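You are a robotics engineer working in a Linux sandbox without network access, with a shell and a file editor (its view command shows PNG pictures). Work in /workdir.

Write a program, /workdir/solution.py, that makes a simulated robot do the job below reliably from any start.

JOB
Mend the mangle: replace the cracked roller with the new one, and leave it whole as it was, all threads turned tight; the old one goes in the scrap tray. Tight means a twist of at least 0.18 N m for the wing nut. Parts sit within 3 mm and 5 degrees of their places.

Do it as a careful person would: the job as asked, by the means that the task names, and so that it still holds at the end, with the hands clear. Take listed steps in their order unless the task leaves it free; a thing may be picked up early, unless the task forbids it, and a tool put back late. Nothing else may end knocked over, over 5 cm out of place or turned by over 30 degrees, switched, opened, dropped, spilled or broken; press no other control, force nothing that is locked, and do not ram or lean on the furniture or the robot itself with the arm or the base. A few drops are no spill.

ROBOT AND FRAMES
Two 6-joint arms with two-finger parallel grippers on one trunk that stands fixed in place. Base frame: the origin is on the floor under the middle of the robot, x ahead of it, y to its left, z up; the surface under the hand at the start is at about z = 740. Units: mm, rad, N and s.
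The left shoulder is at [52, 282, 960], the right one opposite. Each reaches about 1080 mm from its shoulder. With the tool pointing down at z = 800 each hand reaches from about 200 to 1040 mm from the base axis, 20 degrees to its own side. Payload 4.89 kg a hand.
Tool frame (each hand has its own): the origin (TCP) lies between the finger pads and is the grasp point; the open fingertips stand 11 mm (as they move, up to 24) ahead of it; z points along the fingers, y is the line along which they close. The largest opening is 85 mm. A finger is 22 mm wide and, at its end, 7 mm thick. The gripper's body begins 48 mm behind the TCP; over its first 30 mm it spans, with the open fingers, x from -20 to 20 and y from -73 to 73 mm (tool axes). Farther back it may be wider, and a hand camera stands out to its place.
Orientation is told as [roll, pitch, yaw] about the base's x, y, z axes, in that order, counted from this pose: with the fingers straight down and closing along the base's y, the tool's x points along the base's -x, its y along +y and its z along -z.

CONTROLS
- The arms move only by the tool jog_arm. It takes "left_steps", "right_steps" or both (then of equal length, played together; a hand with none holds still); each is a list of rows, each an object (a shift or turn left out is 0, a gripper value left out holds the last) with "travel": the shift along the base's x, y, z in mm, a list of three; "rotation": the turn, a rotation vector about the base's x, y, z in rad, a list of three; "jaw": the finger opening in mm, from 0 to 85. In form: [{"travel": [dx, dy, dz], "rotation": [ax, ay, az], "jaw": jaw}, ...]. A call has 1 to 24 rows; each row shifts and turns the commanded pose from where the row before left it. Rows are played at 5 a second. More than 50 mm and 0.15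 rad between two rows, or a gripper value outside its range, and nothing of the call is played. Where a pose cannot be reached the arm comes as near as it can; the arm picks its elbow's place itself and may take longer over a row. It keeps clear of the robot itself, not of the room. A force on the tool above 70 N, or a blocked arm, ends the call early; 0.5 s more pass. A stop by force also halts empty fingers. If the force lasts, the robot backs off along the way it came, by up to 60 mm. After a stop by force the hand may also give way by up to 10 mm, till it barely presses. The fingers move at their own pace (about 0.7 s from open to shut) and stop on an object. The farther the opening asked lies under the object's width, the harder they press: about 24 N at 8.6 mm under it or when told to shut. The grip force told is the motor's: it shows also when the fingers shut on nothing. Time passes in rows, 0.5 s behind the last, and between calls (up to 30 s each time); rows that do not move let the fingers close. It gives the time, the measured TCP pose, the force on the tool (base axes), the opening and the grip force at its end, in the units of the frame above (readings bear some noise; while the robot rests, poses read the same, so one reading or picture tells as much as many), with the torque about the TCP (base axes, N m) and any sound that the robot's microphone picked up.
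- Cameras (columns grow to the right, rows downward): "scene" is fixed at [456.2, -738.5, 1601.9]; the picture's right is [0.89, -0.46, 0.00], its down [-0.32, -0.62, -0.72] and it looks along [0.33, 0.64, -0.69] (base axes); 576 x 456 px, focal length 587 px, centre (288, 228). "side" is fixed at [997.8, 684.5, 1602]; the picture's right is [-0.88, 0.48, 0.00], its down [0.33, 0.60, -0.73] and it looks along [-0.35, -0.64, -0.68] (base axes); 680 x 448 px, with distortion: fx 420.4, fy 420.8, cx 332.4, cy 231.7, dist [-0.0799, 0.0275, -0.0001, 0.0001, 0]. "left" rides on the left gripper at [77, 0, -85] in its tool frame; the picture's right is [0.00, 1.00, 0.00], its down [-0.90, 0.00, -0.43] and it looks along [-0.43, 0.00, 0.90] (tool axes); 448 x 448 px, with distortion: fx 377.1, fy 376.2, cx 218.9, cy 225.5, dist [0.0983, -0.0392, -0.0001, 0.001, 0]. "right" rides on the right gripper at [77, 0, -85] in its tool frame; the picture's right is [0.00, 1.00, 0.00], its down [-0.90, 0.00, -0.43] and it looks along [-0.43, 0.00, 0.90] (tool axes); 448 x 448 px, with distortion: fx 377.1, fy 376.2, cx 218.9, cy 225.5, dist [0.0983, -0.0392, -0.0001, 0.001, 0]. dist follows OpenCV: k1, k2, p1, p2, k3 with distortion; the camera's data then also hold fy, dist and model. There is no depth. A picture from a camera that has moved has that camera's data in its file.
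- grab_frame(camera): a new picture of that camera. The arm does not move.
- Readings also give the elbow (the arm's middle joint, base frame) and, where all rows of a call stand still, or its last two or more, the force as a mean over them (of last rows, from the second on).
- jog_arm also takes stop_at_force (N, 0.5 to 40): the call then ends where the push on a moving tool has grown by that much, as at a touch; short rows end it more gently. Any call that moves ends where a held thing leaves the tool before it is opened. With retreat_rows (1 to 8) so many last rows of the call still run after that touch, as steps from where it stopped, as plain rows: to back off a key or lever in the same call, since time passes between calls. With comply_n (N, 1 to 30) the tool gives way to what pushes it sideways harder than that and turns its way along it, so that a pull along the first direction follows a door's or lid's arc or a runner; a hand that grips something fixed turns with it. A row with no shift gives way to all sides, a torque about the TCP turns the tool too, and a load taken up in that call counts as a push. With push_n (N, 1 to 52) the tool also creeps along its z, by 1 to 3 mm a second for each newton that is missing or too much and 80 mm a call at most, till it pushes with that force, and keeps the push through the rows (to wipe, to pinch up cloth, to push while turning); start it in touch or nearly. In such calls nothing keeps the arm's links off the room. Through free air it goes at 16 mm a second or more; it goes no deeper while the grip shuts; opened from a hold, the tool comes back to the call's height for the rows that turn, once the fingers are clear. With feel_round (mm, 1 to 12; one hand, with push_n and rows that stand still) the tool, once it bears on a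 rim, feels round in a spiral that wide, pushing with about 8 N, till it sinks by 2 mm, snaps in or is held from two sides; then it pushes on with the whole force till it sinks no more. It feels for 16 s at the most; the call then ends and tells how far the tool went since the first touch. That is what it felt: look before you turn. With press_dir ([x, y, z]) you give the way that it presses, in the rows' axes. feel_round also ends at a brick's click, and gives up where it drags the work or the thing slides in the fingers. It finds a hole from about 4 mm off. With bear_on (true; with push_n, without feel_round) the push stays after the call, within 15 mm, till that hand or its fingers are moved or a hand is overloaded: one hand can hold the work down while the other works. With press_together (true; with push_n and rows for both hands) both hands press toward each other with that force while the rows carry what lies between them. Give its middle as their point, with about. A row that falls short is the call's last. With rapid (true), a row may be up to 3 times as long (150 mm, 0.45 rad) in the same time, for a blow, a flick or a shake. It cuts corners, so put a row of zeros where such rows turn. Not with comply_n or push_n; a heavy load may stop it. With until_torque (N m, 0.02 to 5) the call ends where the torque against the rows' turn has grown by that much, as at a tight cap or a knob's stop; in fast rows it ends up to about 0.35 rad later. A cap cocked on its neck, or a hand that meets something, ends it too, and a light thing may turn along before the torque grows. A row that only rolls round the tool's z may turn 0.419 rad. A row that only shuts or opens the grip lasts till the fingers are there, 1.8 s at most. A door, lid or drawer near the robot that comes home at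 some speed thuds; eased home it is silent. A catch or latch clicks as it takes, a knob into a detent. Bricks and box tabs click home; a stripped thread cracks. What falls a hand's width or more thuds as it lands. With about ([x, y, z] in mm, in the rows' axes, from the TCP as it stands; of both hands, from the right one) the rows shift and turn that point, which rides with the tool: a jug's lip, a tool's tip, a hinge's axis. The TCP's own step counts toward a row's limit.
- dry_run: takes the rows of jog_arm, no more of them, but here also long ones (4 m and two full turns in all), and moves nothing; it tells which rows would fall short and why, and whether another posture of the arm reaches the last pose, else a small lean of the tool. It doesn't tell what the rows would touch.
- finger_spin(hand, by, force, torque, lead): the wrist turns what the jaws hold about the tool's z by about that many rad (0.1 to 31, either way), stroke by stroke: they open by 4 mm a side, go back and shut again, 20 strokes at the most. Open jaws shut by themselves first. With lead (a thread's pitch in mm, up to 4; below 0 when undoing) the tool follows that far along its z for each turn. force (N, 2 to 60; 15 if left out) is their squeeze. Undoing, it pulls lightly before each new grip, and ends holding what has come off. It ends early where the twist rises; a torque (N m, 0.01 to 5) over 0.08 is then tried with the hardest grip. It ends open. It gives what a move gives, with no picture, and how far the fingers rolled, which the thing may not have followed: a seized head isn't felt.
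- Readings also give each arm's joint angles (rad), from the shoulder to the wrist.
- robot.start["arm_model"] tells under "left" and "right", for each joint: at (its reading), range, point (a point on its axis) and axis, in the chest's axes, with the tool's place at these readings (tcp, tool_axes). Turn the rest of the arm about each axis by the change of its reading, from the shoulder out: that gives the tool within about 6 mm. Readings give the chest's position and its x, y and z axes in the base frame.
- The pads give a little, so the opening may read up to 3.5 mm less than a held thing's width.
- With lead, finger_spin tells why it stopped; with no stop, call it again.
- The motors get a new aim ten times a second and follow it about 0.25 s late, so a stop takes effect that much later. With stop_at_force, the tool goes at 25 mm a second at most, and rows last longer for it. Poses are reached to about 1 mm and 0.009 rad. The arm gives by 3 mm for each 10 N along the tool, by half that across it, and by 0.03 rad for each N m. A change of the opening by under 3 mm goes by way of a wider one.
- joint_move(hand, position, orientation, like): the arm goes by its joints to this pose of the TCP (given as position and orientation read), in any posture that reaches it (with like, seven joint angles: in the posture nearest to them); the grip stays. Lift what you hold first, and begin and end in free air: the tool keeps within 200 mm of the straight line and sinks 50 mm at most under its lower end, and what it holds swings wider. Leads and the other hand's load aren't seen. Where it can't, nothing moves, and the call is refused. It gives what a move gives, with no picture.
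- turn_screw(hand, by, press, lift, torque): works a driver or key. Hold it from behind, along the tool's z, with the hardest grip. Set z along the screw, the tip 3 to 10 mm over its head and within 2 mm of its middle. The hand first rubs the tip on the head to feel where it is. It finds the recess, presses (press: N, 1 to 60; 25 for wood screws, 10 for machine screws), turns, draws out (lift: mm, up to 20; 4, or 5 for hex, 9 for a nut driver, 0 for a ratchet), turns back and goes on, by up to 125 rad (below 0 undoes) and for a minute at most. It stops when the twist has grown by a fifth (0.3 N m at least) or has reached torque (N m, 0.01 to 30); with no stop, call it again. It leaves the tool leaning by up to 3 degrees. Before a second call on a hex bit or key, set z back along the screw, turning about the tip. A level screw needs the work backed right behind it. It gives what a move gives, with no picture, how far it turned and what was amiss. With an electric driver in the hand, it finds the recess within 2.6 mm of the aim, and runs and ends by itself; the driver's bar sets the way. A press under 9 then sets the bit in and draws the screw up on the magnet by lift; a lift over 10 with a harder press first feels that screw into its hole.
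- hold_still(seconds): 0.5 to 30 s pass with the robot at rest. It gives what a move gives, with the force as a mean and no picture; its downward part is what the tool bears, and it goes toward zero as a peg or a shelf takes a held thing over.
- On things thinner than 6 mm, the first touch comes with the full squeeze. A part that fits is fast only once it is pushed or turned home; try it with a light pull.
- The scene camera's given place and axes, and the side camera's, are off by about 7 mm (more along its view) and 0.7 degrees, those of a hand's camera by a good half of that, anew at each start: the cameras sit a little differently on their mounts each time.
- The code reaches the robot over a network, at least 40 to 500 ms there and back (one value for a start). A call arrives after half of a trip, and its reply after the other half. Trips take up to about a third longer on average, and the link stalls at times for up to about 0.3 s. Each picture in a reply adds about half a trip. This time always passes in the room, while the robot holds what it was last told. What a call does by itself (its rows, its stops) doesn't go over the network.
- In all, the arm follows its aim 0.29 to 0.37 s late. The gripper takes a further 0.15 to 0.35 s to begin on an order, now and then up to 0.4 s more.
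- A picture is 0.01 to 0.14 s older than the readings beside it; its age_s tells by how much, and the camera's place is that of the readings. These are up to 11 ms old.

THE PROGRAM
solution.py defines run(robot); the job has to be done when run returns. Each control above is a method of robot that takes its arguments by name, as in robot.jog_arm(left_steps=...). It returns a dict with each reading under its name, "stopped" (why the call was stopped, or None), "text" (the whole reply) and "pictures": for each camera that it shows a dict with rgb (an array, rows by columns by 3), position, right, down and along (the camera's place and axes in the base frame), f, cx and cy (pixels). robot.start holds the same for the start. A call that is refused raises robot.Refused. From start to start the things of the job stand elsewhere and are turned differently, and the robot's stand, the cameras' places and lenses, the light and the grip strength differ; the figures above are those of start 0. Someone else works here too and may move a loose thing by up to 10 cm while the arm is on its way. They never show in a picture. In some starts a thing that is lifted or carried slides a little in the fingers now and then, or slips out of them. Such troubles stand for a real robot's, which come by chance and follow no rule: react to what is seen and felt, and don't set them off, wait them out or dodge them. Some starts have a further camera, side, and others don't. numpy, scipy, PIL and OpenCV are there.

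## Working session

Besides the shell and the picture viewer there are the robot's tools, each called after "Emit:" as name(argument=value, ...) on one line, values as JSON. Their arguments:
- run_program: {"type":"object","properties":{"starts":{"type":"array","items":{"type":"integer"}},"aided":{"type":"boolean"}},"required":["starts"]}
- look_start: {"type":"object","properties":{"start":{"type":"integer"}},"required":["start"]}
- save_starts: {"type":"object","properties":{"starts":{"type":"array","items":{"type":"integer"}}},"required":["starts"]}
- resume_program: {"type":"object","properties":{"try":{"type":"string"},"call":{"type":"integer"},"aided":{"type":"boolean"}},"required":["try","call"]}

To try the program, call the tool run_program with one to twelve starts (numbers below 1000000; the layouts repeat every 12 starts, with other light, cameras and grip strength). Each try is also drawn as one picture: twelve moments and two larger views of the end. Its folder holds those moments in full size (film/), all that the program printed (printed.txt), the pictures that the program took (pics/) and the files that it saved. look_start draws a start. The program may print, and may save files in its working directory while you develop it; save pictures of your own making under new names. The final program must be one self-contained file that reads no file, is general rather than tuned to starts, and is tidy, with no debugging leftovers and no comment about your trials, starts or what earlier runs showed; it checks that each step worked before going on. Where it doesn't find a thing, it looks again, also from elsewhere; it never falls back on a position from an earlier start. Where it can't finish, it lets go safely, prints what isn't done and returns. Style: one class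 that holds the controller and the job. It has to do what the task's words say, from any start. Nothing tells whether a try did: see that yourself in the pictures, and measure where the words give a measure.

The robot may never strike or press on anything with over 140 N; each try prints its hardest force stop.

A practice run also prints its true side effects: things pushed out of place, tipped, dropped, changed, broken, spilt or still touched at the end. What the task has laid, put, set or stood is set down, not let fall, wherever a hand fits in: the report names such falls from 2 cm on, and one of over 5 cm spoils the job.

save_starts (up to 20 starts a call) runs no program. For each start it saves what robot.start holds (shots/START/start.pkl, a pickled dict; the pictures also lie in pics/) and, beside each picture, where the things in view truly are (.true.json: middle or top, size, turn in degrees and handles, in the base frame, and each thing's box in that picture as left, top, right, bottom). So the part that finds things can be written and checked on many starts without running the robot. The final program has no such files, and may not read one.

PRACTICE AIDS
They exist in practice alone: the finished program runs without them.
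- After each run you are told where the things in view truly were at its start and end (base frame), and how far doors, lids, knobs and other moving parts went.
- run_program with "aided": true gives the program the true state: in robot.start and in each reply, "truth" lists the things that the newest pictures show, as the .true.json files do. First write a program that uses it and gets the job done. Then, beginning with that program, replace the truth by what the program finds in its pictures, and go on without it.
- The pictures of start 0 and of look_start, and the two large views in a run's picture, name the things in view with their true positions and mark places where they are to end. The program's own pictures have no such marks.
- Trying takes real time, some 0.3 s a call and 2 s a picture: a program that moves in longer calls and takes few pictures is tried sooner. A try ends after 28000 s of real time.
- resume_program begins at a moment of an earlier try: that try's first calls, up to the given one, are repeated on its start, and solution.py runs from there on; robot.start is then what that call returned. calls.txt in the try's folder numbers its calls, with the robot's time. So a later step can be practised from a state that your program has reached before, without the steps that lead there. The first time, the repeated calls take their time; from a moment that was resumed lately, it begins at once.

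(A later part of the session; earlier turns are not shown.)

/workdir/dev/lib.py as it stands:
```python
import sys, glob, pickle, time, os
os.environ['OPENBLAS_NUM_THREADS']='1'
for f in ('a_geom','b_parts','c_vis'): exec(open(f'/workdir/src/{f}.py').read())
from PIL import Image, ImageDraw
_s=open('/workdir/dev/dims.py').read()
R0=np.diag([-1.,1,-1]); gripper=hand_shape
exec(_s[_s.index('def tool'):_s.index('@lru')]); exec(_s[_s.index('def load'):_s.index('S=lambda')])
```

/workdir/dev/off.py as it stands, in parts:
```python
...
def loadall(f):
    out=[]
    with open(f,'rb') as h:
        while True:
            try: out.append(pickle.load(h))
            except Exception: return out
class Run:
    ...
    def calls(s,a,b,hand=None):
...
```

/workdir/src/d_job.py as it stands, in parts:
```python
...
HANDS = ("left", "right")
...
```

```bash
cd /workdir && cat src/b_parts.py && cat dev/hook.py && cat dev/off.py && cat dev/lg
```

```text
# ---------------------------------------------------------------- the mangle and its parts
# The mangle's frame stands on the table under its middle, with y along the rollers and z up.
# Each part has its own frame in its middle, turned as it sits in the mangle.

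STUD = np.array([-18.0, 112.0, 0.0])
FRAME_TOP = 175.3
STUD_TOP = 200.6
PITCH = 1.0
THREAD = 6.0
HALF_TURN = turn(PI * Z)

UPRIGHT = (102.5, 121.6)
FRAME = [box((-70, 70), (-134, 134), (0, 14.4)), rod(Y, 60.4 * Z, (-98.7, 21), (98.7, 21), sides=28)] + pair(
    hull(box((-49.8, 49.8), UPRIGHT, (14.4, 23.6)), box((-26.8, 26.8), UPRIGHT, (59.4,))),
    box((-26.8, 26.8), UPRIGHT, (59.4, 94.5)),
    *[hull(box((8.5 * side, 26.8 * side), UPRIGHT, (94.5, 168.2)),
           box((11.4 * side, 26.8 * side), (103.5, 120.6), (FRAME_TOP,))) for side in BOTH])
STUDS = pair(rod(Z, STUD, (FRAME_TOP, 3), (STUD_TOP, 3), sides=10))
CRANK = [rod(Y, 60 * Z, (-141, 8), (-122, 8), sides=12), box((-9, 9), (-149, -141), (17, 70)),
         rod(Y, 24 * Z, (-190, 7), (-149, 7), sides=12)]
ROLLER = [rod(Y, 0, (-99.6, 19), (-97.8, 21), (97.8, 21), (99.6, 19), sides=24),
          rod(Y, 0, (-125.6, 8), (125.6, 8), sides=12)]
BLOCK = [box((-7.9, 7.9), (-10.9, 10.9), (-2.2, 18.7)),
         hull(box((-8, 8), (-9, 9), (-16, -2.2)), box((-6, 6), (-7.5, 7.5), (-19,)))
         ] + pair(box((-14, 14), (10.9, 14.6), (-2.2, 18.7)))
LEAF = [box((-7.2, 7.2), (y,), (z - 4.2, z)) for y, z in ((13.7, 4.9), (40, 2.3), (65, -2.5), (90, -9), (120, -9))]
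SPRING = [box((-10.6, 10.6), (-13.7, 13.7), (-2.8, 13))] + pair(
    box((-13.3, 13.3), (92.9, 99.1), (-13.2, -9)), *[hull(a, b) for a, b in zip(LEAF, LEAF[1:])])
BAR_HOLES = pair(rod(Z, STUD, (-8.2, 4.1), (8.2, 4.1), sides=12))
BAR = [box((-27, 27), (-135, 135), (-8, 8))] + BAR_HOLES
WING = ((6, -9.4), (9.3, -9.4), (18.8, 3.1), (17.9, 11), (11.9, 11), (6, 0.7))
NUT = [rod(Z, 0, (-11, 8.5), (1.2, 6.8), sides=24), rod(Z, 0, (-11.2, 3.4), (1.4, 3.4), sides=12)] + pair(
    hull(*[box((-1.9, 1.9), (y,), (z,)) for y, z in WING]))
TRAY = [box((-46, 46), (-141, 141), (0, 4))] + pair(
    hull(box((43, 46), (-141, 141), (0,)), box((45, 49.5), (-144.5, 144.5), (25,))),
    hull(box((-46, 46), (138, 141), (0,)), box((-49.5, 49.5), (140, 144.5), (25,))))

# Colours are ranges of log brightness, redness and yellowness, counted from the table's.
STEEL = ((-2.2, -0.07, -0.22), (-0.2, 0.10, 0.16))
WOOD = ((-1.6, 0.07, 0.11), (0.5, 0.20, 0.36))
BLACK = ((-4.0, -0.15, -0.38), (-0.8, 0.05, 0.06))
YELLOW = ((-2.2, 0.14, 0.40), (0.6, 0.42, 0.95))
WHITE = ((-0.9, -0.06, -0.22), (0.8, 0.03, -0.02))
RED = ((-2.5, 0.80, 0.20), (0.2, 2.20, 1.20))
TABLE = ((-0.9, -0.03, -0.05), (0.6, 0.04, 0.08))


def grips(point, closing, width, opening, depth, cost=0.0, leans=None, corners=(0,)):
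    """Ways to take hold at a point of a part: tool poses in the part's frame.

    The point lies depth ahead of the TCP, and by one of corners to the side on the pads."""
    start = -Z if abs(closing @ Z) < 0.95 else X
    approach = unit(start - (start @ closing) * closing)
    straight = shift(point)
    straight[:3, :3] = np.column_stack([np.cross(closing, approach), closing, approach])
    leans = np.arange(0, 360, 7.5) if leans is None else leans
    return [SimpleNamespace(pose=straight @ turn(np.radians(lean) * Y) @ side @ shift((corner, 0, -depth)),
                            point=np.array(point), width=width, opening=opening, cost=cost + abs(corner) / 50)
            for lean in leans for side in (np.eye(4), HALF_TURN) for corner in corners]


def kind(pieces, spacing, colour, rests=(), fitting=(), spare=()):
    """A kind of thing: its shape, the other ways it may lie, and its grips for fitting and for rescue."""
    shape = solid(pieces, spacing)
    step = 15 if shape.radius < 50 else 4
    lies = []
    for rest in [np.eye(4)] + [turn(np.radians(rest)) for rest in rests]:
        rest = shift(-lowest(shape, rest) * Z) @ rest
        lies += [turn(np.radians(yaw) * Z) @ rest for yaw in range(0, 180 if abs(rest[2, 2]) > 0.99 else 360, step)]
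    ups = np.unique(np.round([lie[2, :3] * (side, side, 1) for lie in lies for side in BOTH], 6), axis=0)
    return dict(pieces=pieces, shape=shape, colour=colour, lies=lies, ups=ups, cell=spacing * 0.7,
                fitting_grips=list(fitting), all_grips=list(fitting) + list(spare))


LEANS = (0, -15, 15, -30, 30)
ROLLS = [turn(np.radians(angle) * Y) for angle in LEANS + (-45, 45)]
ROLLER_GRIPS = [grip for roll in ROLLS for y in (0, -14, 14)
                for grip in grips(y * Y, roll[:3, 0], 42, 58, 10, abs(y) / 20, LEANS + (-45, 45))]
KINDS = {
    "new roller": kind(ROLLER, 4, WHITE, fitting=ROLLER_GRIPS),
    "cracked roller": kind(ROLLER, 4, YELLOW, fitting=ROLLER_GRIPS),
    "bearing block": kind(
        BLOCK, 2, YELLOW, (180 * X, 90 * X, 90 * Y), grips(8 * Z, Y, 29, 44, 19, leans=LEANS[:3]),
        grips(7 * Z, Y, 29, 44, 14, 0.3) + grips(4 * Z, Y, 29, 40, 19, 0.5)
        + grips((0, 12, 8), X, 28, 42, 14, 0.6) + grips((0, -12, 8), X, 28, 42, 14, 0.6)),
    "leaf spring": kind(
        SPRING, 4, BLACK, (180 * Y, 98 * Y), grips(5 * Z, X, 22, 44, 16, leans=LEANS),
        grips(5 * Z, X, 22, 34, 21, 0.5) + grips(5 * Z, Z, 16, 36, 18, 0.5)
        + [grip for side in BOTH for z, depth in ((13, 16.7), (-2.8, 19.4))
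           for grip in grips((10.6 * side, 0, z), Y, 27, 40, depth, 0.8)]),
    "top bar": kind(
        BAR, 4, WOOD, (180 * Y, 90 * Y), grips(0 * Y, X, 54, 74, 15, leans=LEANS),
        grips(15 * X, Z, 16, 36, 12, 0.5) + grips(-15 * X, Z, 16, 36, 12, 0.5)),
    "wing nut": kind(
        NUT, 1.5, STEEL, (97 * Y, 116 * Y), grips(6 * Z, X, 4, 26, 21.3, leans=(0,)),
        grips(5 * Z, Y, 37, 52, 20, 0.5, corners=(0, -7, 7)) + grips(-6 * Z, X, 16, 30, 19, 0.7)),
    "scrap tray": kind(TRAY, 5, RED),
}


@lru_cache(maxsize=None)
def hand_shape(opening, with_wrist=False):
    """The gripper in its tool frame, and if asked the room that camera and wrist may take."""
    half = opening / 2
    tip = np.interp(opening, (16, 28, 42, 54, 70, 85), (24.1, 23.6, 22.1, 20.3, 16.5, 11))
    pieces = pair(box((-11, 11), (half, half + 7.5), (tip, tip - 39)),
                  hull(box((-8, 8), (half + 7, half + 13), (tip - 14,)),
                       box((-8, 8), (half + 7, half + 16), (tip - 39,))),
                  hull(box((-15, 15), (half + 4, half + 18), (tip - 39,)),
                       box((-15, 15), (half + 4, half + 36), (tip - 50, tip - 60)), box((-20, 20), (5, 68), (-80,))))
    pieces += [box((-20, 20), (-40, 40), (-48, -80)), rod(Z, 0, (-70, 39), (-290, 46), sides=12),
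               box((-60, -30), (-25, 25), (-62, -112))]
    if with_wrist:
        pieces += [box((35, 97), (-24, 24), (-74, -125)), rod(Z, 0, (-205, 135), (-290, 135), sides=12)]
    return solid(pieces, 6)



# ================= practice hook (not part of the final file)
import pickle, time, sys, traceback
_T0 = time.process_time()
def _log(*a):
    with open('log.txt', 'a') as f: print(*a, file=f)
def _p(T): return None if T is None else f"{np.round(T[:3,3],1).tolist()} yaw{np.degrees(np.arctan2(T[1,1],T[0,1])):.1f} tilt{np.degrees(np.arccos(np.clip(T[2,2],-1,1))):.1f}"
class _Spy:
    def __init__(s, r):
        s.r = r; s.start = r.start; s.Refused = r.Refused; s.n = 0; s.pics = 0; s.truth = []; s.clock = 0; s.states = open('states.pkl', 'wb'); s.rec = open('rec.pkl', 'wb'); pickle.dump(dict(r.start), s.rec)
    def __getattr__(s, name):
        def call(**kw):
            try: out = getattr(s.r, name)(**kw)
            except s.Refused as e:
                s.n += 1; _log('   REFUSED', name, str(e)[:200]); pickle.dump((name, kw, str(e)), s.rec); raise
            s.n += 1; pickle.dump((name, kw, dict(out)), s.rec); s.rec.flush()
            s.clock = out.get('clock', s.clock)
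            if name == 'grab_frame': s.pics += 1; s.truth = out.get('truth') or []
            if name == 'dry_run':
                if 'every row' not in out['text']: _log('      dry', out['text'][:150].replace('\n', ' '))
            elif name != 'grab_frame':
                heard = [l for l in out['text'].split('\n') if l.startswith('heard')]
                h = 'right' if 'right_steps' in kw else 'left'
                if 'out of reach' in out['text']: _log('      SHORT', s.n, h, out[h + '_position'])
                if heard or out['stopped']: _log('      stop', s.n, h, (out['stopped'] or '')[:90], heard, out[h + '_position'], 'op', out[h + '_opening'], 'F', out[h + '_wrist_force'])
            return out
        return call
def _wrap(name):
    f = getattr(MangleMender, name)
    def g(self, *a, **k):
        th = next((x for x in a if isinstance(x, SimpleNamespace) and hasattr(x, 'seat')), None); r = self.robot
        tag = lambda: f"{r.clock:.0f}s c{r.n} p{r.pics} cpu{time.process_time()-_T0:.0f} {name} {th.name if th else ''}"
        if name == 'see_to': _log('==', tag(), a[1].__name__); self.stage = getattr(self, 'stage', -1) + 1; _dump(self, 'see_to')
        if name == 'locate': _dump(self, 'locate')
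        try: out = f(self, *a, **k)
        except Setback as e:
            if not hasattr(e, 'seen'): e.seen = 1; _log('  SETBACK', tag(), e)
            raise
        if name == 'rank': _log('      rank', f'p{r.pics}', len(a[1]), [(round(float(m), 2), np.round(p[:3, 3]).astype(int).tolist(), round(np.degrees(np.arccos(np.clip(p[2, 2], -1, 1))))) for m, p in out[:3]])
        elif name == 'tighten': _log('      tighten', out, self.state[a[0] + '_moment'])
        elif name == 'plan': _log('   ', tag(), out and (out[0], out[1].width, _p(th.pose @ out[1].pose), '->', _p(out[2] @ out[1].pose)))
        elif name in ('calibrate', 'find_mangle', 'survey', 'fine_tune'): _log('   ', tag(), _p(self.mangle), np.round(_S[-8:], 2).tolist())
        elif name != 'see_to':
            t = ''
            if name in ('locate', 'confirm', 'measure_load'):
                c = [x for x in r.truth if x['name'] == th.name]
                if c:
                    x = min(c, key=lambda x: length(np.array(x['centre']) - th.pose[:3, 3])); t = f"err {np.round(th.pose[:3,3]-x['centre'],1).tolist()} true yaw{x['yaw']} tilt{x['tilt']}"
                t += f' sup {_S[-1]:.2f}'
            _log('   ', tag(), _p(th.pose), t)
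        return out
    setattr(MangleMender, name, g)
for _n in 'see_to rank fine_tune tighten plan calibrate find_mangle survey locate confirm measure_load grasp lift set_down put_aside lower_into_seat unscrew screw_down hand_over'.split():
    if hasattr(MangleMender, _n): _wrap(_n)
def _dump(job, tag):
    d = {k: v for k, v in vars(job).items() if k in ('mounts', 'given_mounts', 'table', 'table_colours', 'mangle', 'bases', 'stage')}
    if tag != 'pic': d.update(bare=job.bare, headroom=job.headroom.astype(np.float32))
    d['state'] = {k: v for k, v in job.state.items() if k != 'pictures'}
    pickle.dump((tag, job.robot.n, job.robot.pics, d, [p for _, p in job.fixtures], [{k: getattr(t, k) for k in ('pose', 'hand', 'in_hand', 'grip', 'misses', 'tight')} for t in job.things]), job.robot.states); job.robot.states.flush()
def _restore(job, rec):
    vars(job).update(rec[3])
    job.fixtures = list(zip((job.frame, job.studs, job.crank), rec[4]))
    for t, d in zip(job.things, rec[5]): vars(t).update(d)
_picture = MangleMender.picture
def _pic(self, hand):
    v = _picture(self, hand); _dump(self, 'pic'); return v
MangleMender.picture = _pic
_S = []; _support = support
def support(*a, **k):
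    _S.append(float(_support(*a, **k))); return _S[-1]
def run(robot):
    spy = _Spy(robot)
    if '_RESUME' in globals():
        import base64, zlib
        first, rec = pickle.loads(zlib.decompress(base64.b64decode(_RESUME))); spy.start = first
        job = MangleMender(spy); _restore(job, rec); spy.n, spy.pics = rec[1:3]; job.survey = lambda: None
        see, skip = job.see_to, [job.stage]; job.stage -= 1
        def see_to(*a):
            skip[0] -= 1
            if skip[0] < 0: return see(*a)
        job.see_to = see_to
    else: job = MangleMender(spy)
    if '_extra' in globals(): _extra(job)
    try: job.mend()
    except Exception: _log(traceback.format_exc()); print('CRASH')
    _log('END', spy.clock, spy.n, spy.pics, time.process_time() - _T0)
exec(open('/workdir/dev/lib.py').read()); exec(open('/workdir/src/d_job.py').read())
_h=open('/workdir/dev/hook.py').read(); exec(_h[_h.index('def _restore'):_h.index('_picture =')]); exec(_h[_h.index('def _p('):_h.index('class _Spy')])
np.set_printoptions(precision=2,suppress=True,linewidth=200)
def loadall(f):
    out=[]
    with open(f,'rb') as h:
        while True:
            try: out.append(pickle.load(h))
            except Exception: return out
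class Run:
    def __init__(s,name):
        s.dir='/workdir/runs/'+name; s.rec=loadall(s.dir+'/rec.pkl'); s.states=loadall(s.dir+'/states.pkl')
        s.pics=[r for r in s.rec[1:] if r[0]=='grab_frame']; s.ps=[x for x in s.states if x[0]=='pic']; s.p0=s.ps[0][2]
    def job(s,p):
        first=s.rec[0] if 'arm_model' in s.rec[0] else pickle.load(open('/workdir/shots/0/start.pkl','rb'))
        job=MangleMender(SimpleNamespace(start=first,Refused=KeyError,grab_frame=lambda camera:s.pics[p-s.p0][2]))
        for x in s.states:
            if x[0]!='pic' and x[2]<p: vars(job).update(x[3])
        _restore(job,s.ps[p-s.p0]); return job
    def view(s,p,mounts=None):
        job=s.job(p); r=s.pics[p-s.p0]; h=r[1]['camera']
        if mounts: job.mounts=mounts
        v=job.picture(h); v.rgb=r[2]['pictures'][h]['rgb']; v.truth=r[2].get('truth'); v.job=job; return v
    def show(s,ps,cols=3,scale=1,**k):
        ims=[]
        for p in ps:
            v=s.view(p); im=draw(v,v.job.others(None),scale,**k); ImageDraw.Draw(im).text((3,3),f'p{p} {v.hand}',fill=(255,0,0)); ims.append(im)
        save(ims,cols)
    def calls(s,a,b,hand=None):
        off=s.ps[0][1]-[i for i,r in enumerate(s.rec) if i and r[0]=='grab_frame'][0]
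        for n in range(a,b+1):
            r=s.rec[n-off]
            if isinstance(r[2],str): print(n,'REFUSED',r[2]); continue
            if r[0] not in('jog_arm','hold_still'): continue
            h=hand or ('left' if 'left_steps' in r[1] else 'right'); rows=r[1].get(h+'_steps',[]); o=r[2]
            print(n,h[0],len(rows),np.sum([x.get('travel',[0,0,0]) for x in rows],0).round(1).tolist(),{k[:5]:v for k,v in r[1].items() if 'steps' not in k},(o['stopped'] or '')[11:17],o[h+'_position'],o[h+'_orientation'],o[h+'_opening'],o[h+'_wrist_force'],o[h+'_moment'][2],'SHORT' if 'out of reach' in o['text'] else '')
#!/bin/bash
# dev/lg RUN PATTERN BEFORE AFTER [max]
grep -v "force on the tool changed" /workdir/runs/$1/log.txt | sed 's/cpu[0-9]* //; s/; the commanded pose[^[]*/ /; s/^ *//; s/(1 is at the shoulder)//' | grep -m${5:-1} -B$3 -A$4 "$2" | cut -c1-${W:-170}
```

```bash
cd /workdir && cat dev/x_feel.py; python - <<'E' 2>&1 | cut -c1-230
exec(open('dev/off.py').read())
r=Run('020_start24')
r.calls(70,130,'right')
E
```

```text
def _extra(job):
    def mend():
        job.survey()
        for th in (job.nuts[1], job.nuts[0]):
            job.see_to(th, job.take_off, job.is_off)
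            def step(th):
                hand, grip, seat = job.plan(th, [(0, raised(job.seat(th), 6) @ turn(q * PI / 2 * Z)) for q in range(4)], th.fitting_grips)
                job.grasp(hand, th, grip); job.lift(th)
                for off in ((0, 0), (.8, 0), (0, -1.2), (-1.7, .5), (1.5, 2), (0, 0)):
                    hover = job.table + STUD_TOP + 14 - lowest(th.shape, seat)
                    job.travel(hand, raised(seat, hover) @ inverse(th.in_hand)); job.measure_load(th)
                    aim = shift((*off, 0)) @ seat @ inverse(th.in_hand)
                    job.settle(hand, raised(aim, hover - 8))
                    for f in (5, 7):
                        job.creep(hand, raised(aim, -4), f)
                        if th.pose[2, 3] < seat[2, 3] + 1.8: break
                    s = f'FEEL {th.name} {off} plain {np.round(th.pose[:3,3]-seat[:3,3],1)} op{job.opening(hand)}'
                    if th.pose[2, 3] > seat[2, 3] + 1.8:
                        t = job.state['clock']; job.play(hand, [{}] * 4, push_n=6, feel_round=4, press_dir=[0, 0, -1])
                        s += f' felt {np.round(th.pose[:3,3]-seat[:3,3],1)} {job.state["clock"]-t:.0f}s F{job.state[hand+"_wrist_force"]}'
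                    _log(s); job.lift(th)
                job.lower_into_seat(th, seat); th.pose = seat; job.screw_down(th)
            job.see_to(th, step, job.is_seated)
    job.mend = mend
70 r 10 [55.6, 35.8, -73.0] {}  [761.2, -112.1, 1023.8] [-0.002, 0.002, 1.552] 26.1 [0.2, 0.0, -0.5] 0.0 
72 r 2 [0.6, 0.1, -9.3] {}  [761.4, -111.8, 1014.3] [-0.002, 0.0, 1.569] 26.1 [-0.5, -1.1, -0.7] -0.02 
73 r 14 [0.4, -0.2, -41.8] {'stop_': 5}  [762.2, -111.8, 972.6] [-0.002, 0.0, 1.569] 26.1 [-0.6, 0.9, 0.4] -0.01 
75 r 3 [-0.4, -0.2, -3.1] {'stop_': 5}  [762.1, -112.0, 969.3] [0.004, -0.007, 1.578] 26.1 [0.4, 0.0, 0.0] 0.04 
76 r 2 [0, 0, 0] {}  [761.9, -111.7, 970.1] [-0.002, 0.002, 1.576] 4.0 [-0.9, -0.8, 0.8] -0.01 
77 r 1 [0.0, 0.0, 0.0] {}  [761.9, -111.8, 970.2] [-0.002, 0.002, 1.805] 4.0 [-0.4, 0.2, 2.2] 0.01 
78 r 12 [-0.1, -0.1, -0.4] {}  [762.1, -111.8, 969.5] [0.004, 0.002, -1.333] 4.0 [-0.8, -0.2, -0.5] 0.01 
79 r 9 [0.1, 0.0, 0.5] {}  [762.2, -111.9, 970.0] [0.007, 0.002, 1.81] 4.0 [-0.3, 0.6, 0.0] -0.05 
80 r 12 [-0.4, -0.1, 0.1] {}  [762.1, -112.0, 970.5] [0.002, 0.0, -1.335] 4.0 [-1.0, -1.1, 0.2] 0.0 
81 r 9 [0.1, 0.1, 0.5] {}  [762.2, -111.8, 971.0] [0.005, 0.0, 1.808] 4.0 [0.3, -0.6, -0.4] 0.0 
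82 r 12 [-0.4, -0.1, -0.3] {}  [762.1, -111.9, 971.3] [0.002, 0.0, -1.33] 4.0 [-0.8, -0.1, -0.5] -0.04 
83 r 9 [0.2, -0.0, 0.5] {}  [761.8, -112.0, 971.9] [0.005, 0.0, 1.812] 4.0 [0.0, -0.8, 0.4] -0.03 
84 r 12 [-0.3, -0.0, -0.6] {}  [761.9, -112.0, 970.7] [0.002, -0.002, -1.333] 4.0 [-0.5, -0.5, -0.2] 0.01 
85 r 9 [0.3, 0.0, 0.5] {}  [762.0, -111.8, 971.2] [0.005, -0.003, 1.808] 4.0 [-0.9, 0.0, -2.8] -0.01 
86 r 12 [-0.5, -0.1, 0.3] {}  [761.9, -111.7, 973.2] [0.005, 0.0, -1.335] 4.0 [1.4, -0.1, 0.9] 0.02 
87 r 9 [0.3, 0.0, 0.5] {}  [762.1, -112.4, 973.6] [0.0, 0.0, 1.815] 4.0 [4.4, 0.4, 0.3] -0.06 
88 r 12 [-0.5, -0.0, -1.1] {}  [761.5, -111.6, 973.6] [0.005, 0.002, -1.342] 4.0 [5.6, 0.9, 0.7] 0.02 
89 r 9 [0.1, 0.5, 0.5] {}  [762.1, -112.3, 974.0] [-0.002, 0.002, 1.812] 4.0 [5.1, -2.1, -0.3] -0.04 
90 r 12 [-0.1, -0.6, -1.0] {}  [761.6, -111.7, 973.1] [0.005, -0.004, -1.333] 4.0 [4.4, 2.5, 0.0] 0.04 
91 r 9 [-0.3, 0.9, 0.5] {}  [762.1, -112.4, 973.4] [0.0, 0.0, 1.808] 4.0 [5.3, -2.6, 0.8] 0.0 
92 r 12 [0.2, -0.9, -0.2] {}  [761.7, -111.6, 973.4] [0.005, -0.002, -1.334] 4.0 [3.9, 1.0, -0.4] -0.03 
93 r 9 [-0.5, 1.4, 0.5] {}  [761.9, -112.4, 974.0] [-0.004, 0.002, 1.812] 4.0 [7.8, -5.0, 0.4] -0.03 
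94 r 12 [0.5, -1.4, -0.3] {}  [761.8, -111.8, 974.6] [0.005, -0.002, -1.334] 4.0 [3.5, 0.5, -0.4] 0.0 
95 r 9 [-0.6, 1.8, 0.5] {}  [761.9, -112.3, 975.2] [-0.004, 0.002, 1.804] 4.0 [7.0, -4.5, -0.4] -0.04 
96 r 12 [0.6, -1.8, -0.8] {}  [761.6, -111.2, 975.0] [0.007, -0.002, -1.328] 4.0 [5.7, 3.4, 0.8] 0.02 
97 r 9 [-0.7, 2.4, 0.5] {}  [762.2, -112.9, 975.7] [-0.005, 0.004, 1.811] 4.0 [9.4, -8.1, 0.5] -0.05 
98 r 3 [0.0, 0.0, 6.0] {'stop_': 4} row 3  [762.3, -112.9, 975.7] [0.0, 0.005, 1.816] 4.0 [0.9, 0.7, -0.6] 0.03 
99 r 12 [0.6, -2.4, -0.8] {}  [762.8, -114.8, 974.9] [0.0, 0.007, -1.339] 4.0 [-0.8, -0.4, 0.2] -0.01 
100 r 9 [-0.6, 2.0, 0.5] {}  [761.2, -109.7, 975.4] [-0.003, -0.005, 1.82] 4.0 [1.9, 11.5, 0.3] -0.01 
101 r 3 [0.0, 0.0, 6.0] {'stop_': 4} row 3  [761.2, -109.7, 975.4] [-0.002, -0.005, 1.824] 4.0 [0.5, 1.2, 0.2] 0.05 
102 r 12 [0.4, -1.6, -0.2] {}  [761.9, -111.3, 975.3] [-0.003, -0.009, -1.337] 4.0 [2.6, 0.6, -1.0] -0.03 
103 r 9 [0.1, 0.0, 0.5] {}  [761.8, -112.4, 976.9] [-0.002, -0.005, 1.81] 4.0 [1.5, -1.6, 0.6] -0.01 
104 r 3 [0.0, 0.0, 6.0] {'stop_': 4}  [761.8, -111.7, 981.1] [-0.002, -0.005, 1.81] 4.0 [0.1, -0.2, -0.3] -0.01 
105 r 2 [0.0, 0.0, 8.0] {'stop_': 12}  [761.5, -111.8, 989.5] [-0.002, -0.005, 1.81] 0.0 [0.1, -0.3, 0.2] -0.01 
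106 r 0 0.0 {'secon': 1.5}  [761.5, -111.8, 989.3] [-0.002, -0.005, 1.81] 0.0 [0.2, 0.1, -0.6] -0.08 
107 r 2 [0, 0, 0] {}  [761.5, -111.8, 989.3] [-0.002, -0.005, 1.81] 29.8 [-0.2, 0.5, 0.6] 0.03 
108 r 5 [-0.0, -0.3, 55.0] {}  [761.1, -112.3, 1044.5] [-0.002, -0.005, 1.81] 29.8 [0.1, 0.4, 0.4] -0.01 
109 r 14 [-341.0, -307.8, 75.4] {}  [420.3, -420.7, 1119.1] [0.0, 0.0, 0.0] 85.5 [0.3, -0.2, 1.1] 0.04 
111 r 11 [304.3, 301.7, -135.8] {}  [723.9, -119.1, 982.8] [0.0, 0.145, 0.239] 85.5 [-0.1, 0.0, 0.3] 0.01 
114 r 11 [24.8, -40.1, 95.7] {}  [749.6, -157.7, 1080.2] [0.0, -0.154, 1.339] 85.5 [-0.4, 0.0, -0.3] -0.01 
118 r 22 [12.2, 45.7, -49.6] {}  [761.8, -112.7, 1029.9] [0.004, 0.005, -1.311] 26.2 [-1.0, 0.0, 0.7] 0.02 
120 r 2 [-0.0, 0.7, -9.6] {}  [761.8, -111.4, 1020.3] [0.0, -0.005, -1.318] 26.2 [-0.2, 0.4, 0.4] -0.01 
121 r 15 [-0.0, -0.6, -42.0] {'stop_': 5}  [761.6, -111.2, 977.8] [-0.004, 0.002, -1.318] 26.2 [-0.2, -0.2, 0.3] -0.02 
123 r 2 [0.2, -0.8, -2.5] {'stop_': 5}  [761.4, -112.9, 975.5] [-0.004, 0.004, -1.318] 26.2 [0.5, 0.1, 0.0] 0.0 
124 r 2 [0, 0, 0] {}  [762.3, -112.6, 975.8] [-0.002, 0.004, -1.307] 4.1 [2.4, 0.7, 0.4] 0.04 
125 r 8 [0.2, 0.4, 0.5] {} row 7  [769.7, -100.0, 979.2] [-0.01, -0.042, 0.719] 0.0 [2.1, -5.5, 1.0] 0.01 
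126 r 3 [0.0, 0.0, 6.0] {'stop_': 4}  [769.3, -96.6, 984.7] [-0.007, -0.042, 0.717] 0.0 [0.2, -0.3, 0.2] -0.01 
127 r 0 0.0 {'secon': 1.5}  [769.4, -96.8, 984.8] [-0.007, -0.042, 0.717] 0.0 [-0.2, 0.1, 0.8] 0.01 
128 r 2 [0, 0, 0] {}  [769.4, -96.8, 984.8] [-0.007, -0.042, 0.717] 30.0 [1.4, -1.2, -0.7] 0.0 
129 r 5 [-2.0, -1.2, 55.0] {}  [766.8, -98.3, 1039.3] [-0.007, -0.042, 0.717] 30.0 [0.3, 0.2, -0.9] 0.0 
130 r 12 [-346.7, -321.8, 80.6] {}  [420.5, -420.9, 1119.9] [0.004, -0.002, 0.0] 85.2 [0.7, 0.0, 0.2] 0.0 
```

```bash
cd /workdir && python - <<'E' 2>&1 | cut -c1-330
exec(open('dev/off.py').read())
r=Run('020_start24')
off=r.ps[0][1]-[i for i,x in enumerate(r.rec) if i and x[0]=='grab_frame'][0]
for n in (105,125): print(r.rec[n-off][2]['text'][:600]); print()
r.calls(143,152,'right')
r.calls(422,436,'right')
print([(x[1],x[2]) for x in r.ps if 100<x[1]<150 or 415<x[1]<450])
E
grep -v "force on the tool changed" runs/020_start24/log.txt | sed 's/cpu[0-9]* //; s/; the commanded pose[^[]*/ /; s/^ *//' | sed -n 8,50p | cut -c1-170
```

```text
clock: 247.3
left_position: [418.9, 418.5, 1119.9]
left_orientation: [0.004, 0.0, 0.003]
left_wrist_force: [-0.2, 0.0, 0.1]
left_moment: [0.0, -0.04, 0.02]
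left_opening: 85.1
left_grip_force: 0.0
left_joint angles: [-0.377, -0.382, 0.0, 1.934, 1.552, 1.574, -0.374]
left_elbow: [-81.6, 353.9, 1355.8]
right_position: [761.5, -111.8, 989.5]
right_orientation: [-0.002, -0.005, 1.81]
right_wrist_force: [0.1, -0.3, 0.2]
right_moment: [0.02, -0.02, -0.01]
right_opening: 0.0
right_grip_force: 4.9
right_joint angles: [0.236, 0.677, 0.0, 1.045, 1.726, 1.566, -1.574]
right_elbow: [314.9, -353.2, 1291.3]


clock: 283.6
left_position: [419.2, 417.7, 1119.8]
left_orientation: [0.004, 0.0, 0.003]
left_wrist_force: [-0.7, -0.5, -0.6]
left_moment: [0.07, -0.01, 0.0]
left_opening: 85.1
left_grip_force: 0.0
left_joint angles: [-0.377, -0.382, 0.0, 1.934, 1.552, 1.574, -0.372]
left_elbow: [-81.6, 353.9, 1355.8]
right_position: [769.7, -100.0, 979.2]
right_orientation: [-0.01, -0.042, 0.719]
right_wrist_force: [2.1, -5.5, 1.0]
right_moment: [-0.12, -0.06, 0.01]
right_opening: 0.0
right_grip_force: 20.7
right_joint angles: [0.25, 0.691, 0.0, 1.061, 1.794, 1.562, -0.469]
right_elbow: [319.6, -346.3, 1286.2

143 r 15 [-0.4, -0.2, -42.2] {'stop_': 5}  [762.6, -111.1, 978.2] [-0.002, 0.0, -1.293] 25.7 [-0.1, -0.5, -0.5] -0.02 
145 r 3 [-0.8, -0.9, -3.2] {'stop_': 5}  [761.5, -111.9, 975.1] [0.007, 0.004, -1.294] 25.7 [-0.4, -1.2, 0.4] 0.03 
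146 r 2 [0, 0, 0] {}  [761.9, -111.8, 975.1] [0.009, 0.002, -1.286] 3.8 [1.2, 1.2, -0.2] -0.08 
147 r 8 [0.2, 0.4, 0.5] {} row 7  [769.7, -100.6, 978.4] [-0.005, -0.037, 0.735] 0.0 [0.8, -6.4, 1.8] 0.03 
148 r 3 [0.0, 0.0, 6.0] {'stop_': 4}  [768.8, -96.6, 984.0] [-0.002, -0.039, 0.729] 0.0 [-0.5, 0.5, -0.2] 0.0 
149 r 0 0.0 {'secon': 1.5}  [769.1, -96.8, 984.1] [-0.002, -0.04, 0.728] 0.0 [0.8, 0.1, 0.4] 0.02 
150 r 2 [0, 0, 0] {}  [769.1, -96.8, 984.1] [-0.002, -0.039, 0.728] 30.3 [-0.9, 0.4, -0.1] -0.03 
151 r 5 [-1.7, -1.3, 55.0] {}  [767.9, -97.6, 1039.0] [-0.002, -0.04, 0.728] 30.3 [0.0, 1.1, 0.0] 0.0 
152 r 12 [-347.8, -322.5, 80.9] {}  [419.9, -420.3, 1120.0] [0.007, -0.002, 0.004] 84.7 [-1.1, 0.1, 1.0] -0.01 
422 r 0 0.0 {}  [762.9, -112.0, 993.8] [0.035, 0.078, -0.002] 4.2 [-0.3, -0.4, -0.6] 0.01 
425 r 2 [0.6, 0.3, -7.6] {}  [763.9, -111.5, 986.4] [0.035, 0.078, -0.011] 4.2 [0.7, -0.8, 0.3] 0.01 
426 r 2 [-0.4, -0.2, -0.2] {}  [763.9, -111.4, 986.5] [0.03, 0.085, -0.011] 4.2 [-0.5, 0.0, -0.3] -0.02 
427 r 2 [-0.4, -0.3, -0.3] {}  [763.3, -112.4, 985.5] [0.037, 0.091, -0.01] 4.2 [-0.6, -0.4, -0.5] -0.02 
428 r 5 [0.2, 0.7, -12.8] {'stop_': 5} row 5  [763.7, -112.7, 976.3] [0.03, 0.086, -0.011] 4.2 [-0.2, -1.1, 0.3] -0.04 
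429 r 2 [0, 0, 0] {}  [763.4, -111.7, 976.5] [0.033, 0.087, -0.01] 48.0 [0.7, 0.5, 0.2] 0.0 
430 r 0 0.0 {}  [763.4, -111.5, 976.5] [0.033, 0.087, -0.009] 48.0 [-0.7, -0.2, -0.2] 0.01 
431 r 2 [-1.6, -0.5, -1.0] {}  [761.8, -112.1, 975.9] [0.0, 0.0, -0.011] 48.0 [0.5, 1.3, -0.2] -0.02 
432 r 8 [0.1, 0.4, -0.3] {}  [762.1, -112.0, 975.0] [0.0, -0.002, 1.812] 37.2 [2.5, 2.3, 0.4] 0.0 
433 r 2 [0, 0, 0] {}  [762.1, -112.0, 975.1] [0.0, -0.002, 1.812] 53.7 [0.1, 0.6, 0.5] 0.01 
434 r 5 [0.0, -0.1, 55.0] {}  [761.5, -111.4, 1030.0] [0.0, -0.002, 1.812] 53.7 [-0.4, -0.4, 0.8] 0.01 
435 r 14 [-341.4, -308.7, 89.9] {}  [419.3, -419.5, 1119.6] [0.0, 0.0, -0.007] 85.4 [-0.4, 0.1, 0.7] -0.01 
[(112, 22), (115, 23), (119, 24), (122, 25), (133, 26), (136, 27), (140, 28), (144, 29), (423, 79), (424, 80), (438, 81), (442, 82), (447, 83)]
rank p18 1 []
rank p18 1 [(0.81, [875, -310, 740], 4), (0.32, [881, -317, 740], 1), (0.31, [876, -246, 740], 1)]
rank p18 1 [(0.54, [983, -79, 761], 0), (0.44, [983, -54, 761], 1), (0.42, [1023, 38, 761], 0)]
rank p18 1 [(0.48, [1038, 61, 761], 2), (0.37, [979, -158, 761], 1), (0.37, [1050, -311, 761], 0)]
rank p18 1 [(0.49, [1155, 86, 761], 1), (0.42, [1123, 102, 761], 3), (0.42, [1146, 93, 761], 0)]
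rank p18 1 [(0.44, [1162, -225, 761], 0), (0.43, [1142, -227, 761], 0), (0.33, [1069, -241, 761], 1)]
rank p18 1 [(0.77, [730, 364, 761], 2), (0.43, [320, 380, 761], 1), (0.34, [730, 362, 761], 3)]
rank p18 1 [(0.38, [317, -380, 761], 0), (0.32, [259, -277, 761], 1)]
100s c64 p18 survey  [743.9, 0.1, 739.9] yaw89.9 tilt0.0 [0.2, 0.15, 0.12, 0.32, 0.26, 0.14, 0.24, 0.15]
== 100s c64 p18 see_to wing nut take_off
rank p19 1 [(0.71, [761, -112, 942], 1)]
134s c67 p19 locate wing nut [761.8, -112.0, 942.2] yaw89.1 tilt0.0 err [-0.2, 0.0, 0.2] true yaw-90.0 tilt0 sup 0.71
134s c69 p19 plan wing nut ('right', 4, '[761.8, -112.0, 969.5] yaw179.1 tilt180.0', '->', '[570.0, -380.0, 778.4] yaw179.9 tilt180.0')
138s c71 p20 confirm wing nut [761.8, -112.0, 942.2] yaw90.0 tilt0.0 err [-0.2, 0.0, 0.2] true yaw-90.0 tilt0 sup 0.85
142s c74 p21 confirm wing nut [761.8, -112.0, 942.2] yaw90.1 tilt0.0 err [-0.2, 0.0, 0.2] true yaw-90.0 tilt0 sup 0.84
146s c76 p21 grasp wing nut [761.8, -112.0, 942.2] yaw90.1 tilt0.0 
246s c104 p21 unscrew wing nut [761.8, -111.6, 953.8] yaw103.7 tilt0.3 
SETBACK 249s c106 p21 lift wing nut the wing nut slipped
rank p22 1 [(0.7, [761, -112, 949], 1), (0.69, [762, -112, 949], 1), (0.5, [765, -111, 944], 3)]
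rank p23 2 [(0.7, [762, -112, 948], 1), (0.61, [763, -112, 947], 2), (0.49, [762, -113, 949], 8)]
267s c115 p23 locate wing nut [761.8, -112.0, 948.3] yaw104.9 tilt0.0 err [-0.2, 0.0, 0.3] true yaw-75.0 tilt0 sup 0.25
267s c117 p23 plan wing nut ('right', 4, '[761.8, -112.0, 975.6] yaw14.9 tilt180.0', '->', '[570.0, -380.0, 778.4] yaw29.9 tilt180.0')
273s c119 p24 confirm wing nut [761.8, -112.0, 948.0] yaw104.6 tilt0.0 err [-0.2, 0.0, -0.0] true yaw-75.0 tilt0 sup 0.72
279s c122 p25 confirm wing nut [761.8, -112.0, 948.0] yaw104.6 tilt0.0 err [-0.2, 0.0, 0.0] true yaw-75.0 tilt0 sup 0.68
282s c124 p25 grasp wing nut [761.8, -112.0, 948.0] yaw104.6 tilt0.0 
stop 125 right stopped in row 7 (right hand): the held thing left the tool [] [769.7, -100.0, 979.2] op 0.0 F [2.1, -5.5, 1.0]
SETBACK 287s c127 p25 unscrew wing nut the wing nut slipped
rank p26 1 [(0.68, [762, -112, 948], 1), (0.67, [762, -112, 948], 1), (0.41, [875, -160, 751], 6)]
rank p27 2 [(0.71, [762, -112, 948], 1), (0.38, [764, -112, 942], 4)]
303s c136 p27 locate wing nut [761.8, -112.0, 948.0] yaw-73.9 tilt0.0 err [-0.2, 0.0, -0.0] true yaw-74.0 tilt0 sup 0.36
303s c138 p27 plan wing nut ('right', 4, '[761.8, -112.0, 975.3] yaw16.1 tilt180.0', '->', '[570.0, -380.0, 778.4] yaw29.9 tilt180.0')
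310s c140 p28 confirm wing nut [761.8, -112.0, 947.7] yaw-74.0 tilt0.0 err [-0.2, 0.0, -0.3] true yaw-74.0 tilt0 sup 0.71
316s c144 p29 confirm wing nut [761.8, -112.0, 947.7] yaw-74.0 tilt0.0 err [-0.2, 0.0, -0.3] true yaw-74.0 tilt0 sup 0.70
320s c146 p29 grasp wing nut [761.8, -112.0, 947.7] yaw-74.0 tilt0.0 
stop 147 right stopped in row 7 (right hand): the held thing left the tool [] [769.7, -100.6, 978.4] op 0.0 F [0.8, -6.4, 1.8]
SETBACK 326s c149 p29 unscrew wing nut the wing nut slipped
rank p30 1 [(0.68, [762, -112, 948], 1), (0.68, [762, -112, 948], 1), (0.41, [764, -125, 942], 113)]
rank p31 2 [(0.7, [762, -112, 948], 1)]
342s c158 p31 locate wing nut [761.8, -112.0, 948.2] yaw106.4 tilt0.0 err [-0.2, 0.0, 0.2] true yaw-74.0 tilt0 sup 0.00
342s c160 p31 plan wing nut ('right', 4, '[761.8, -112.0, 975.5] yaw16.4 tilt180.0', '->', '[570.0, -380.0, 778.4] yaw29.9 tilt180.0')
349s c162 p32 confirm wing nut [761.8, -112.0, 948.2] yaw106.3 tilt0.0 err [-0.2, 0.0, 0.2] true yaw-74.0 tilt0 sup 0.72
357s c167 p33 confirm wing nut [761.8, -112.0, 948.1] yaw106.2 tilt0.0 err [-0.2, 0.0, 0.1] true yaw-74.0 tilt0 sup 0.72
360s c169 p33 grasp wing nut [761.8, -112.0, 948.1] yaw106.2 tilt0.0 
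```

```bash
cd /workdir && grep -n "tighten\|screw_down" runs/020_start33/log.txt | cut -c1-150; python - <<'E' 2>&1 | cut -c1-200
exec(open('dev/off.py').read())
r=Run('020_start33')
for i,x in enumerate(r.rec[1:],1):
    if x[0]=='jog_arm' and not isinstance(x[2],str):
        for h in HANDS:
            rows=x[1].get(h+'_steps')
            if rows and (rows==[{"rotation": [0, 0, -0.05]}] or ('until_torque' in x[1] and x[2]['stopped'])):
                o=x[2]; print(i,h,len(rows),o[h+'_position'],o[h+'_orientation'][2],o[h+'_opening'],o[h+'_grip_force'],o[h+'_wrist_force'],o[h+'_moment'][2])
import glob
for d in sorted(glob.glob('runs/018*')+glob.glob('runs/020*')):
    rec=loadall(d+'/rec.pkl'); g=[(x[2][h+'_opening'],x[2][h+'_grip_force']) for x in rec[1:] if x[0]=='jog_arm' and not isinstance(x[2],str) for h in HANDS if x[2][h+'_grip_force']>3]
    g=np.array(g); print(d,[ (w,np.median(g[abs(g[:,0]-w)<2,1]) if (abs(g[:,0]-w)<2).any() else None) for w in (4,16,28,42,54)])
E
```

```text
75:      tighten True [-0.04, 0.1, 0.47]
76:    592s c243 p39 cpu42 screw_down wing nut [762.1, 37.9, 942.3] yaw49.2 tilt0.1 
144:      tighten True [-0.19, 0.11, 0.44]
145:    1061s c431 p63 cpu52 screw_down wing nut [725.2, 261.0, 942.9] yaw52.5 tilt0.3 
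232 right 24 [762.1, 37.8, 969.6] 1.284 3.9 35.3 [0.1, -0.9, 0.0] -0.18
233 right 1 [762.1, 37.9, 969.6] 1.25 3.9 36.0 [0.2, -0.8, 0.6] 0.17
234 right 1 [762.1, 37.8, 969.6] 1.195 3.9 35.4 [-0.1, -0.9, 0.2] 0.2
235 right 1 [762.1, 37.8, 969.6] 1.147 3.9 35.4 [1.3, 1.1, -0.4] 0.26
236 right 1 [762.1, 37.9, 969.6] 1.098 3.9 35.2 [-0.6, -0.2, -0.6] 0.27
237 right 1 [762.1, 37.9, 969.6] 1.054 3.9 35.3 [0.1, 0.0, -0.5] 0.28
238 right 1 [762.1, 37.9, 969.6] 1.002 4.6 35.4 [0.9, -0.5, -0.2] 0.38
239 right 1 [762.1, 37.9, 969.6] 0.955 4.6 35.4 [-0.3, 0.3, 0.5] 0.4
240 right 1 [762.0, 37.8, 969.6] 0.909 4.6 35.3 [1.6, 0.2, 0.6] 0.48
241 right 1 [762.1, 37.9, 969.6] 0.859 4.6 35.3 [-0.5, -1.1, 1.3] 0.47
422 left 24 [725.6, 260.8, 970.5] 1.244 3.7 34.8 [-0.1, 1.0, -0.5] -0.19
423 left 1 [725.5, 260.8, 970.5] 1.209 3.7 35.2 [-0.2, -1.4, 0.2] 0.16
424 left 1 [725.5, 260.8, 970.5] 1.159 3.7 35.8 [-0.6, 0.1, 0.0] 0.27
425 left 1 [725.4, 260.8, 970.5] 1.11 3.7 35.7 [0.8, 1.4, 0.4] 0.27
426 left 1 [725.4, 260.8, 970.5] 1.061 3.7 35.4 [1.5, 0.7, -0.7] 0.35
427 left 1 [725.4, 260.9, 970.5] 1.016 4.4 35.6 [-0.4, -0.2, -0.1] 0.34
428 left 1 [725.3, 260.8, 970.2] 0.966 4.4 35.3 [1.3, 0.9, 0.6] 0.45
429 left 1 [725.3, 260.9, 970.2] 0.916 4.4 35.5 [1.4, 0.7, 0.8] 0.44
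runs/018_start24 [(4, None), (16, np.float64(27.9)), (28, np.float64(27.7)), (42, np.float64(27.6)), (54, np.float64(27.8))]
runs/018_start25 [(4, None), (16, np.float64(35.8)), (28, np.float64(35.8)), (42, np.float64(35.4)), (54, np.float64(35.55))]
runs/018_start26 [(4, None), (16, np.float64(35.8)), (28, np.float64(35.75)), (42, np.float64(35.5)), (54, np.float64(35.7))]
runs/018_start27 [(4, None), (16, np.float64(28.8)), (28, np.float64(28.8)), (42, np.float64(28.8)), (54, np.float64(28.6))]
runs/018_start28 [(4, np.float64(26.45)), (16, np.float64(29.8)), (28, np.float64(29.9)), (42, np.float64(29.6)), (54, np.float64(29.8))]
runs/018_start29 [(4, None), (16, np.float64(29.8)), (28, np.float64(29.8)), (42, np.float64(29.55)), (54, np.float64(29.5))]
runs/018_start30 [(4, None), (16, np.float64(35.8)), (28, np.float64(35.75)), (42, np.float64(35.7)), (54, np.float64(35.4))]
runs/018_start32 [(4, None), (16, np.float64(41.8)), (28, np.float64(41.9)), (42, np.float64(41.4)), (54, np.float64(41.4))]
runs/018_start33 [(4, None), (16, np.float64(38.8)), (28, np.float64(38.9)), (42, np.float64(38.5)), (54, np.float64(38.5))]
runs/018_start34 [(4, np.float64(37.25)), (16, np.float64(40.8)), (28, np.float64(40.9)), (42, np.float64(40.4)), (54, np.float64(40.4))]
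runs/018_start35 [(4, None), (16, np.float64(26.8)), (28, np.float64(26.9)), (42, np.float64(26.6)), (54, np.float64(26.700000000000003))]
runs/018_start7 [(4, None), (16, np.float64(36.8)), (28, np.float64(36.9)), (42, np.float64(36.6)), (54, np.float64(36.5))]
runs/020_start24 [(4, np.float64(24.5)), (16, None), (28, None), (42, None), (54, None)]
runs/020_start33 [(4, np.float64(35.3)), (16, None), (28, None), (42, None), (54, None)]
```

```bash
cd /workdir && grep -n "force on the tool rose\|force on the tool \(reached\|above\|exce\)\|74" runs/018_start32/log.txt | grep stop | grep -v changed | cut -c1-220 | head -5; python - <<'E' 2>&1 | cut -c1-200
exec(open('dev/off.py').read())
import glob
for d in sorted(glob.glob('runs/016*')+glob.glob('runs/018*')+glob.glob('runs/020*')):
    rec=loadall(d+'/rec.pkl'); n={}
    for i,x in enumerate(rec[1:],1):
        if x[0]=='jog_arm' and not isinstance(x[2],str):
            for h in HANDS:
                rows=x[1].get(h+'_steps') or []
                m=max([abs(r.get('rotation',[0,0,0])[2]) for r in rows],default=0)
                if m>0.2:
                    n[round(m,2)]=n.get(round(m,2),0)+1
                    if x[2]['stopped'] and 'torque' not in x[2]['stopped']: print('  ',d,i,h,len(rows),round(m,3),x[2]['stopped'][:70],x[2][h+'_position'],x[2][h+'_orientation'])
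    print(d,sorted(n.items()))
E
```

```text
36:      stop 140 left stopped in row 7 (left hand): the force on the tool passed its limit at 74 N (the readings [] [694.1, 262.8, 966.9] op 0.3 F [3.9, -7.8, -0.6]
runs/016_start0 [(np.float64(0.21), 1), (np.float64(0.39), 49)]
runs/016_start1 [(np.float64(0.32), 1), (np.float64(0.33), 1), (np.float64(0.34), 1), (np.float64(0.35), 1), (np.float64(0.38), 1), (np.float64(0.39), 91)]
runs/016_start7 [(np.float64(0.34), 1), (np.float64(0.36), 1), (np.float64(0.39), 48)]
   runs/018_start24 482 left 7 0.385 stopped in row 7 (left hand): the held thing left the tool; the comman [739.9, 129.6, 964.5] [-0.016, -0.045, 0.926]
runs/018_start24 [(np.float64(0.21), 1), (np.float64(0.39), 50)]
runs/018_start25 [(np.float64(0.33), 2), (np.float64(0.38), 2), (np.float64(0.39), 104)]
   runs/018_start26 539 left 8 0.35 stopped in row 8 (left hand): the held thing left the tool; the comman [791.1, 175.5, 965.1] [-0.023, -0.033, 0.962]
runs/018_start26 [(np.float64(0.23), 1), (np.float64(0.35), 1), (np.float64(0.36), 1), (np.float64(0.39), 48), (np.float64(0.4), 1)]
   runs/018_start27 508 left 7 0.382 stopped in row 7 (left hand): the held thing left the tool; the comman [760.2, 50.1, 961.5] [0.009, 0.017, 0.936]
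runs/018_start27 [(np.float64(0.33), 1), (np.float64(0.38), 2), (np.float64(0.39), 52)]
   runs/018_start28 552 left 7 0.378 stopped in row 7 (left hand): the held thing left the tool; the comman [710.4, 49.6, 961.8] [0.009, 0.022, 0.896]
runs/018_start28 [(np.float64(0.35), 1), (np.float64(0.36), 1), (np.float64(0.38), 2), (np.float64(0.39), 52)]
runs/018_start29 [(np.float64(0.3), 1), (np.float64(0.31), 1), (np.float64(0.36), 2), (np.float64(0.39), 93)]
   runs/018_start30 536 left 7 0.383 stopped in row 7 (left hand): the held thing left the tool; the comman [791.2, 74.5, 964.6] [-0.025, -0.046, 0.922]
runs/018_start30 [(np.float64(0.33), 1), (np.float64(0.38), 2), (np.float64(0.39), 50)]
   runs/018_start32 140 left 8 0.393 stopped in row 7 (left hand): the force on the tool passed its limit a [694.1, 262.8, 966.9] [-0.026, -0.047, 0.258]
runs/018_start32 [(np.float64(0.29), 1), (np.float64(0.3), 1), (np.float64(0.31), 1), (np.float64(0.33), 1), (np.float64(0.36), 1), (np.float64(0.39), 98)]
runs/018_start33 [(np.float64(0.29), 2), (np.float64(0.36), 2), (np.float64(0.37), 1), (np.float64(0.39), 93)]
   runs/018_start34 774 left 8 0.367 stopped in row 8 (left hand): the held thing left the tool; the comman [791.3, 273.1, 964.6] [0.017, -0.075, 0.887]
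runs/018_start34 [(np.float64(0.37), 3), (np.float64(0.38), 1), (np.float64(0.39), 48)]
runs/018_start35 [(np.float64(0.24), 1), (np.float64(0.39), 50), (np.float64(0.4), 1)]
   runs/018_start7 475 left 8 0.356 stopped in row 8 (left hand): the held thing left the tool; the comman [591.0, 279.8, 965.2] [-0.04, -0.063, 1.037]
runs/018_start7 [(np.float64(0.34), 1), (np.float64(0.36), 2), (np.float64(0.39), 48)]
   runs/020_start24 125 right 8 0.389 stopped in row 7 (right hand): the held thing left the tool; the comma [769.7, -100.0, 979.2] [-0.01, -0.042, 0.719]
   runs/020_start24 147 right 8 0.387 stopped in row 7 (right hand): the held thing left the tool; the comma [769.7, -100.6, 978.4] [-0.005, -0.037, 0.735]
   runs/020_start24 170 right 8 0.387 stopped in row 7 (right hand): the held thing left the tool; the comma [752.5, -121.4, 975.9] [0.003, 0.05, 0.655]
   runs/020_start24 194 right 8 0.387 stopped in row 7 (right hand): the held thing left the tool; the comma [769.7, -100.9, 978.1] [-0.01, -0.037, 0.733]
   runs/020_start24 216 right 8 0.389 stopped in row 7 (right hand): the held thing left the tool; the comma [752.3, -122.5, 976.4] [0.002, 0.05, 0.722]
   runs/020_start24 239 right 8 0.388 stopped in row 7 (right hand): the held thing left the tool; the comma [769.8, -100.2, 979.5] [-0.016, -0.045, 0.749]
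   runs/020_start24 262 right 8 0.387 stopped in row 7 (right hand): the held thing left the tool; the comma [769.6, -99.3, 979.6] [-0.016, -0.045, 0.734]
   runs/020_start24 283 right 8 0.388 stopped in row 7 (right hand): the held thing left the tool; the comma [769.9, -100.3, 978.2] [-0.016, -0.033, 0.733]
   runs/020_start24 305 right 8 0.388 stopped in row 7 (right hand): the held thing left the tool; the comma [752.0, -124.4, 975.0] [0.003, 0.047, 0.725]
runs/020_start24 [(np.float64(0.23), 1), (np.float64(0.35), 25), (np.float64(0.36), 13), (np.float64(0.37), 1), (np.float64(0.39), 9)]
runs/020_start33 [(np.float64(0.2), 1), (np.float64(0.21), 1), (np.float64(0.35), 90), (np.float64(0.39), 2)]
```

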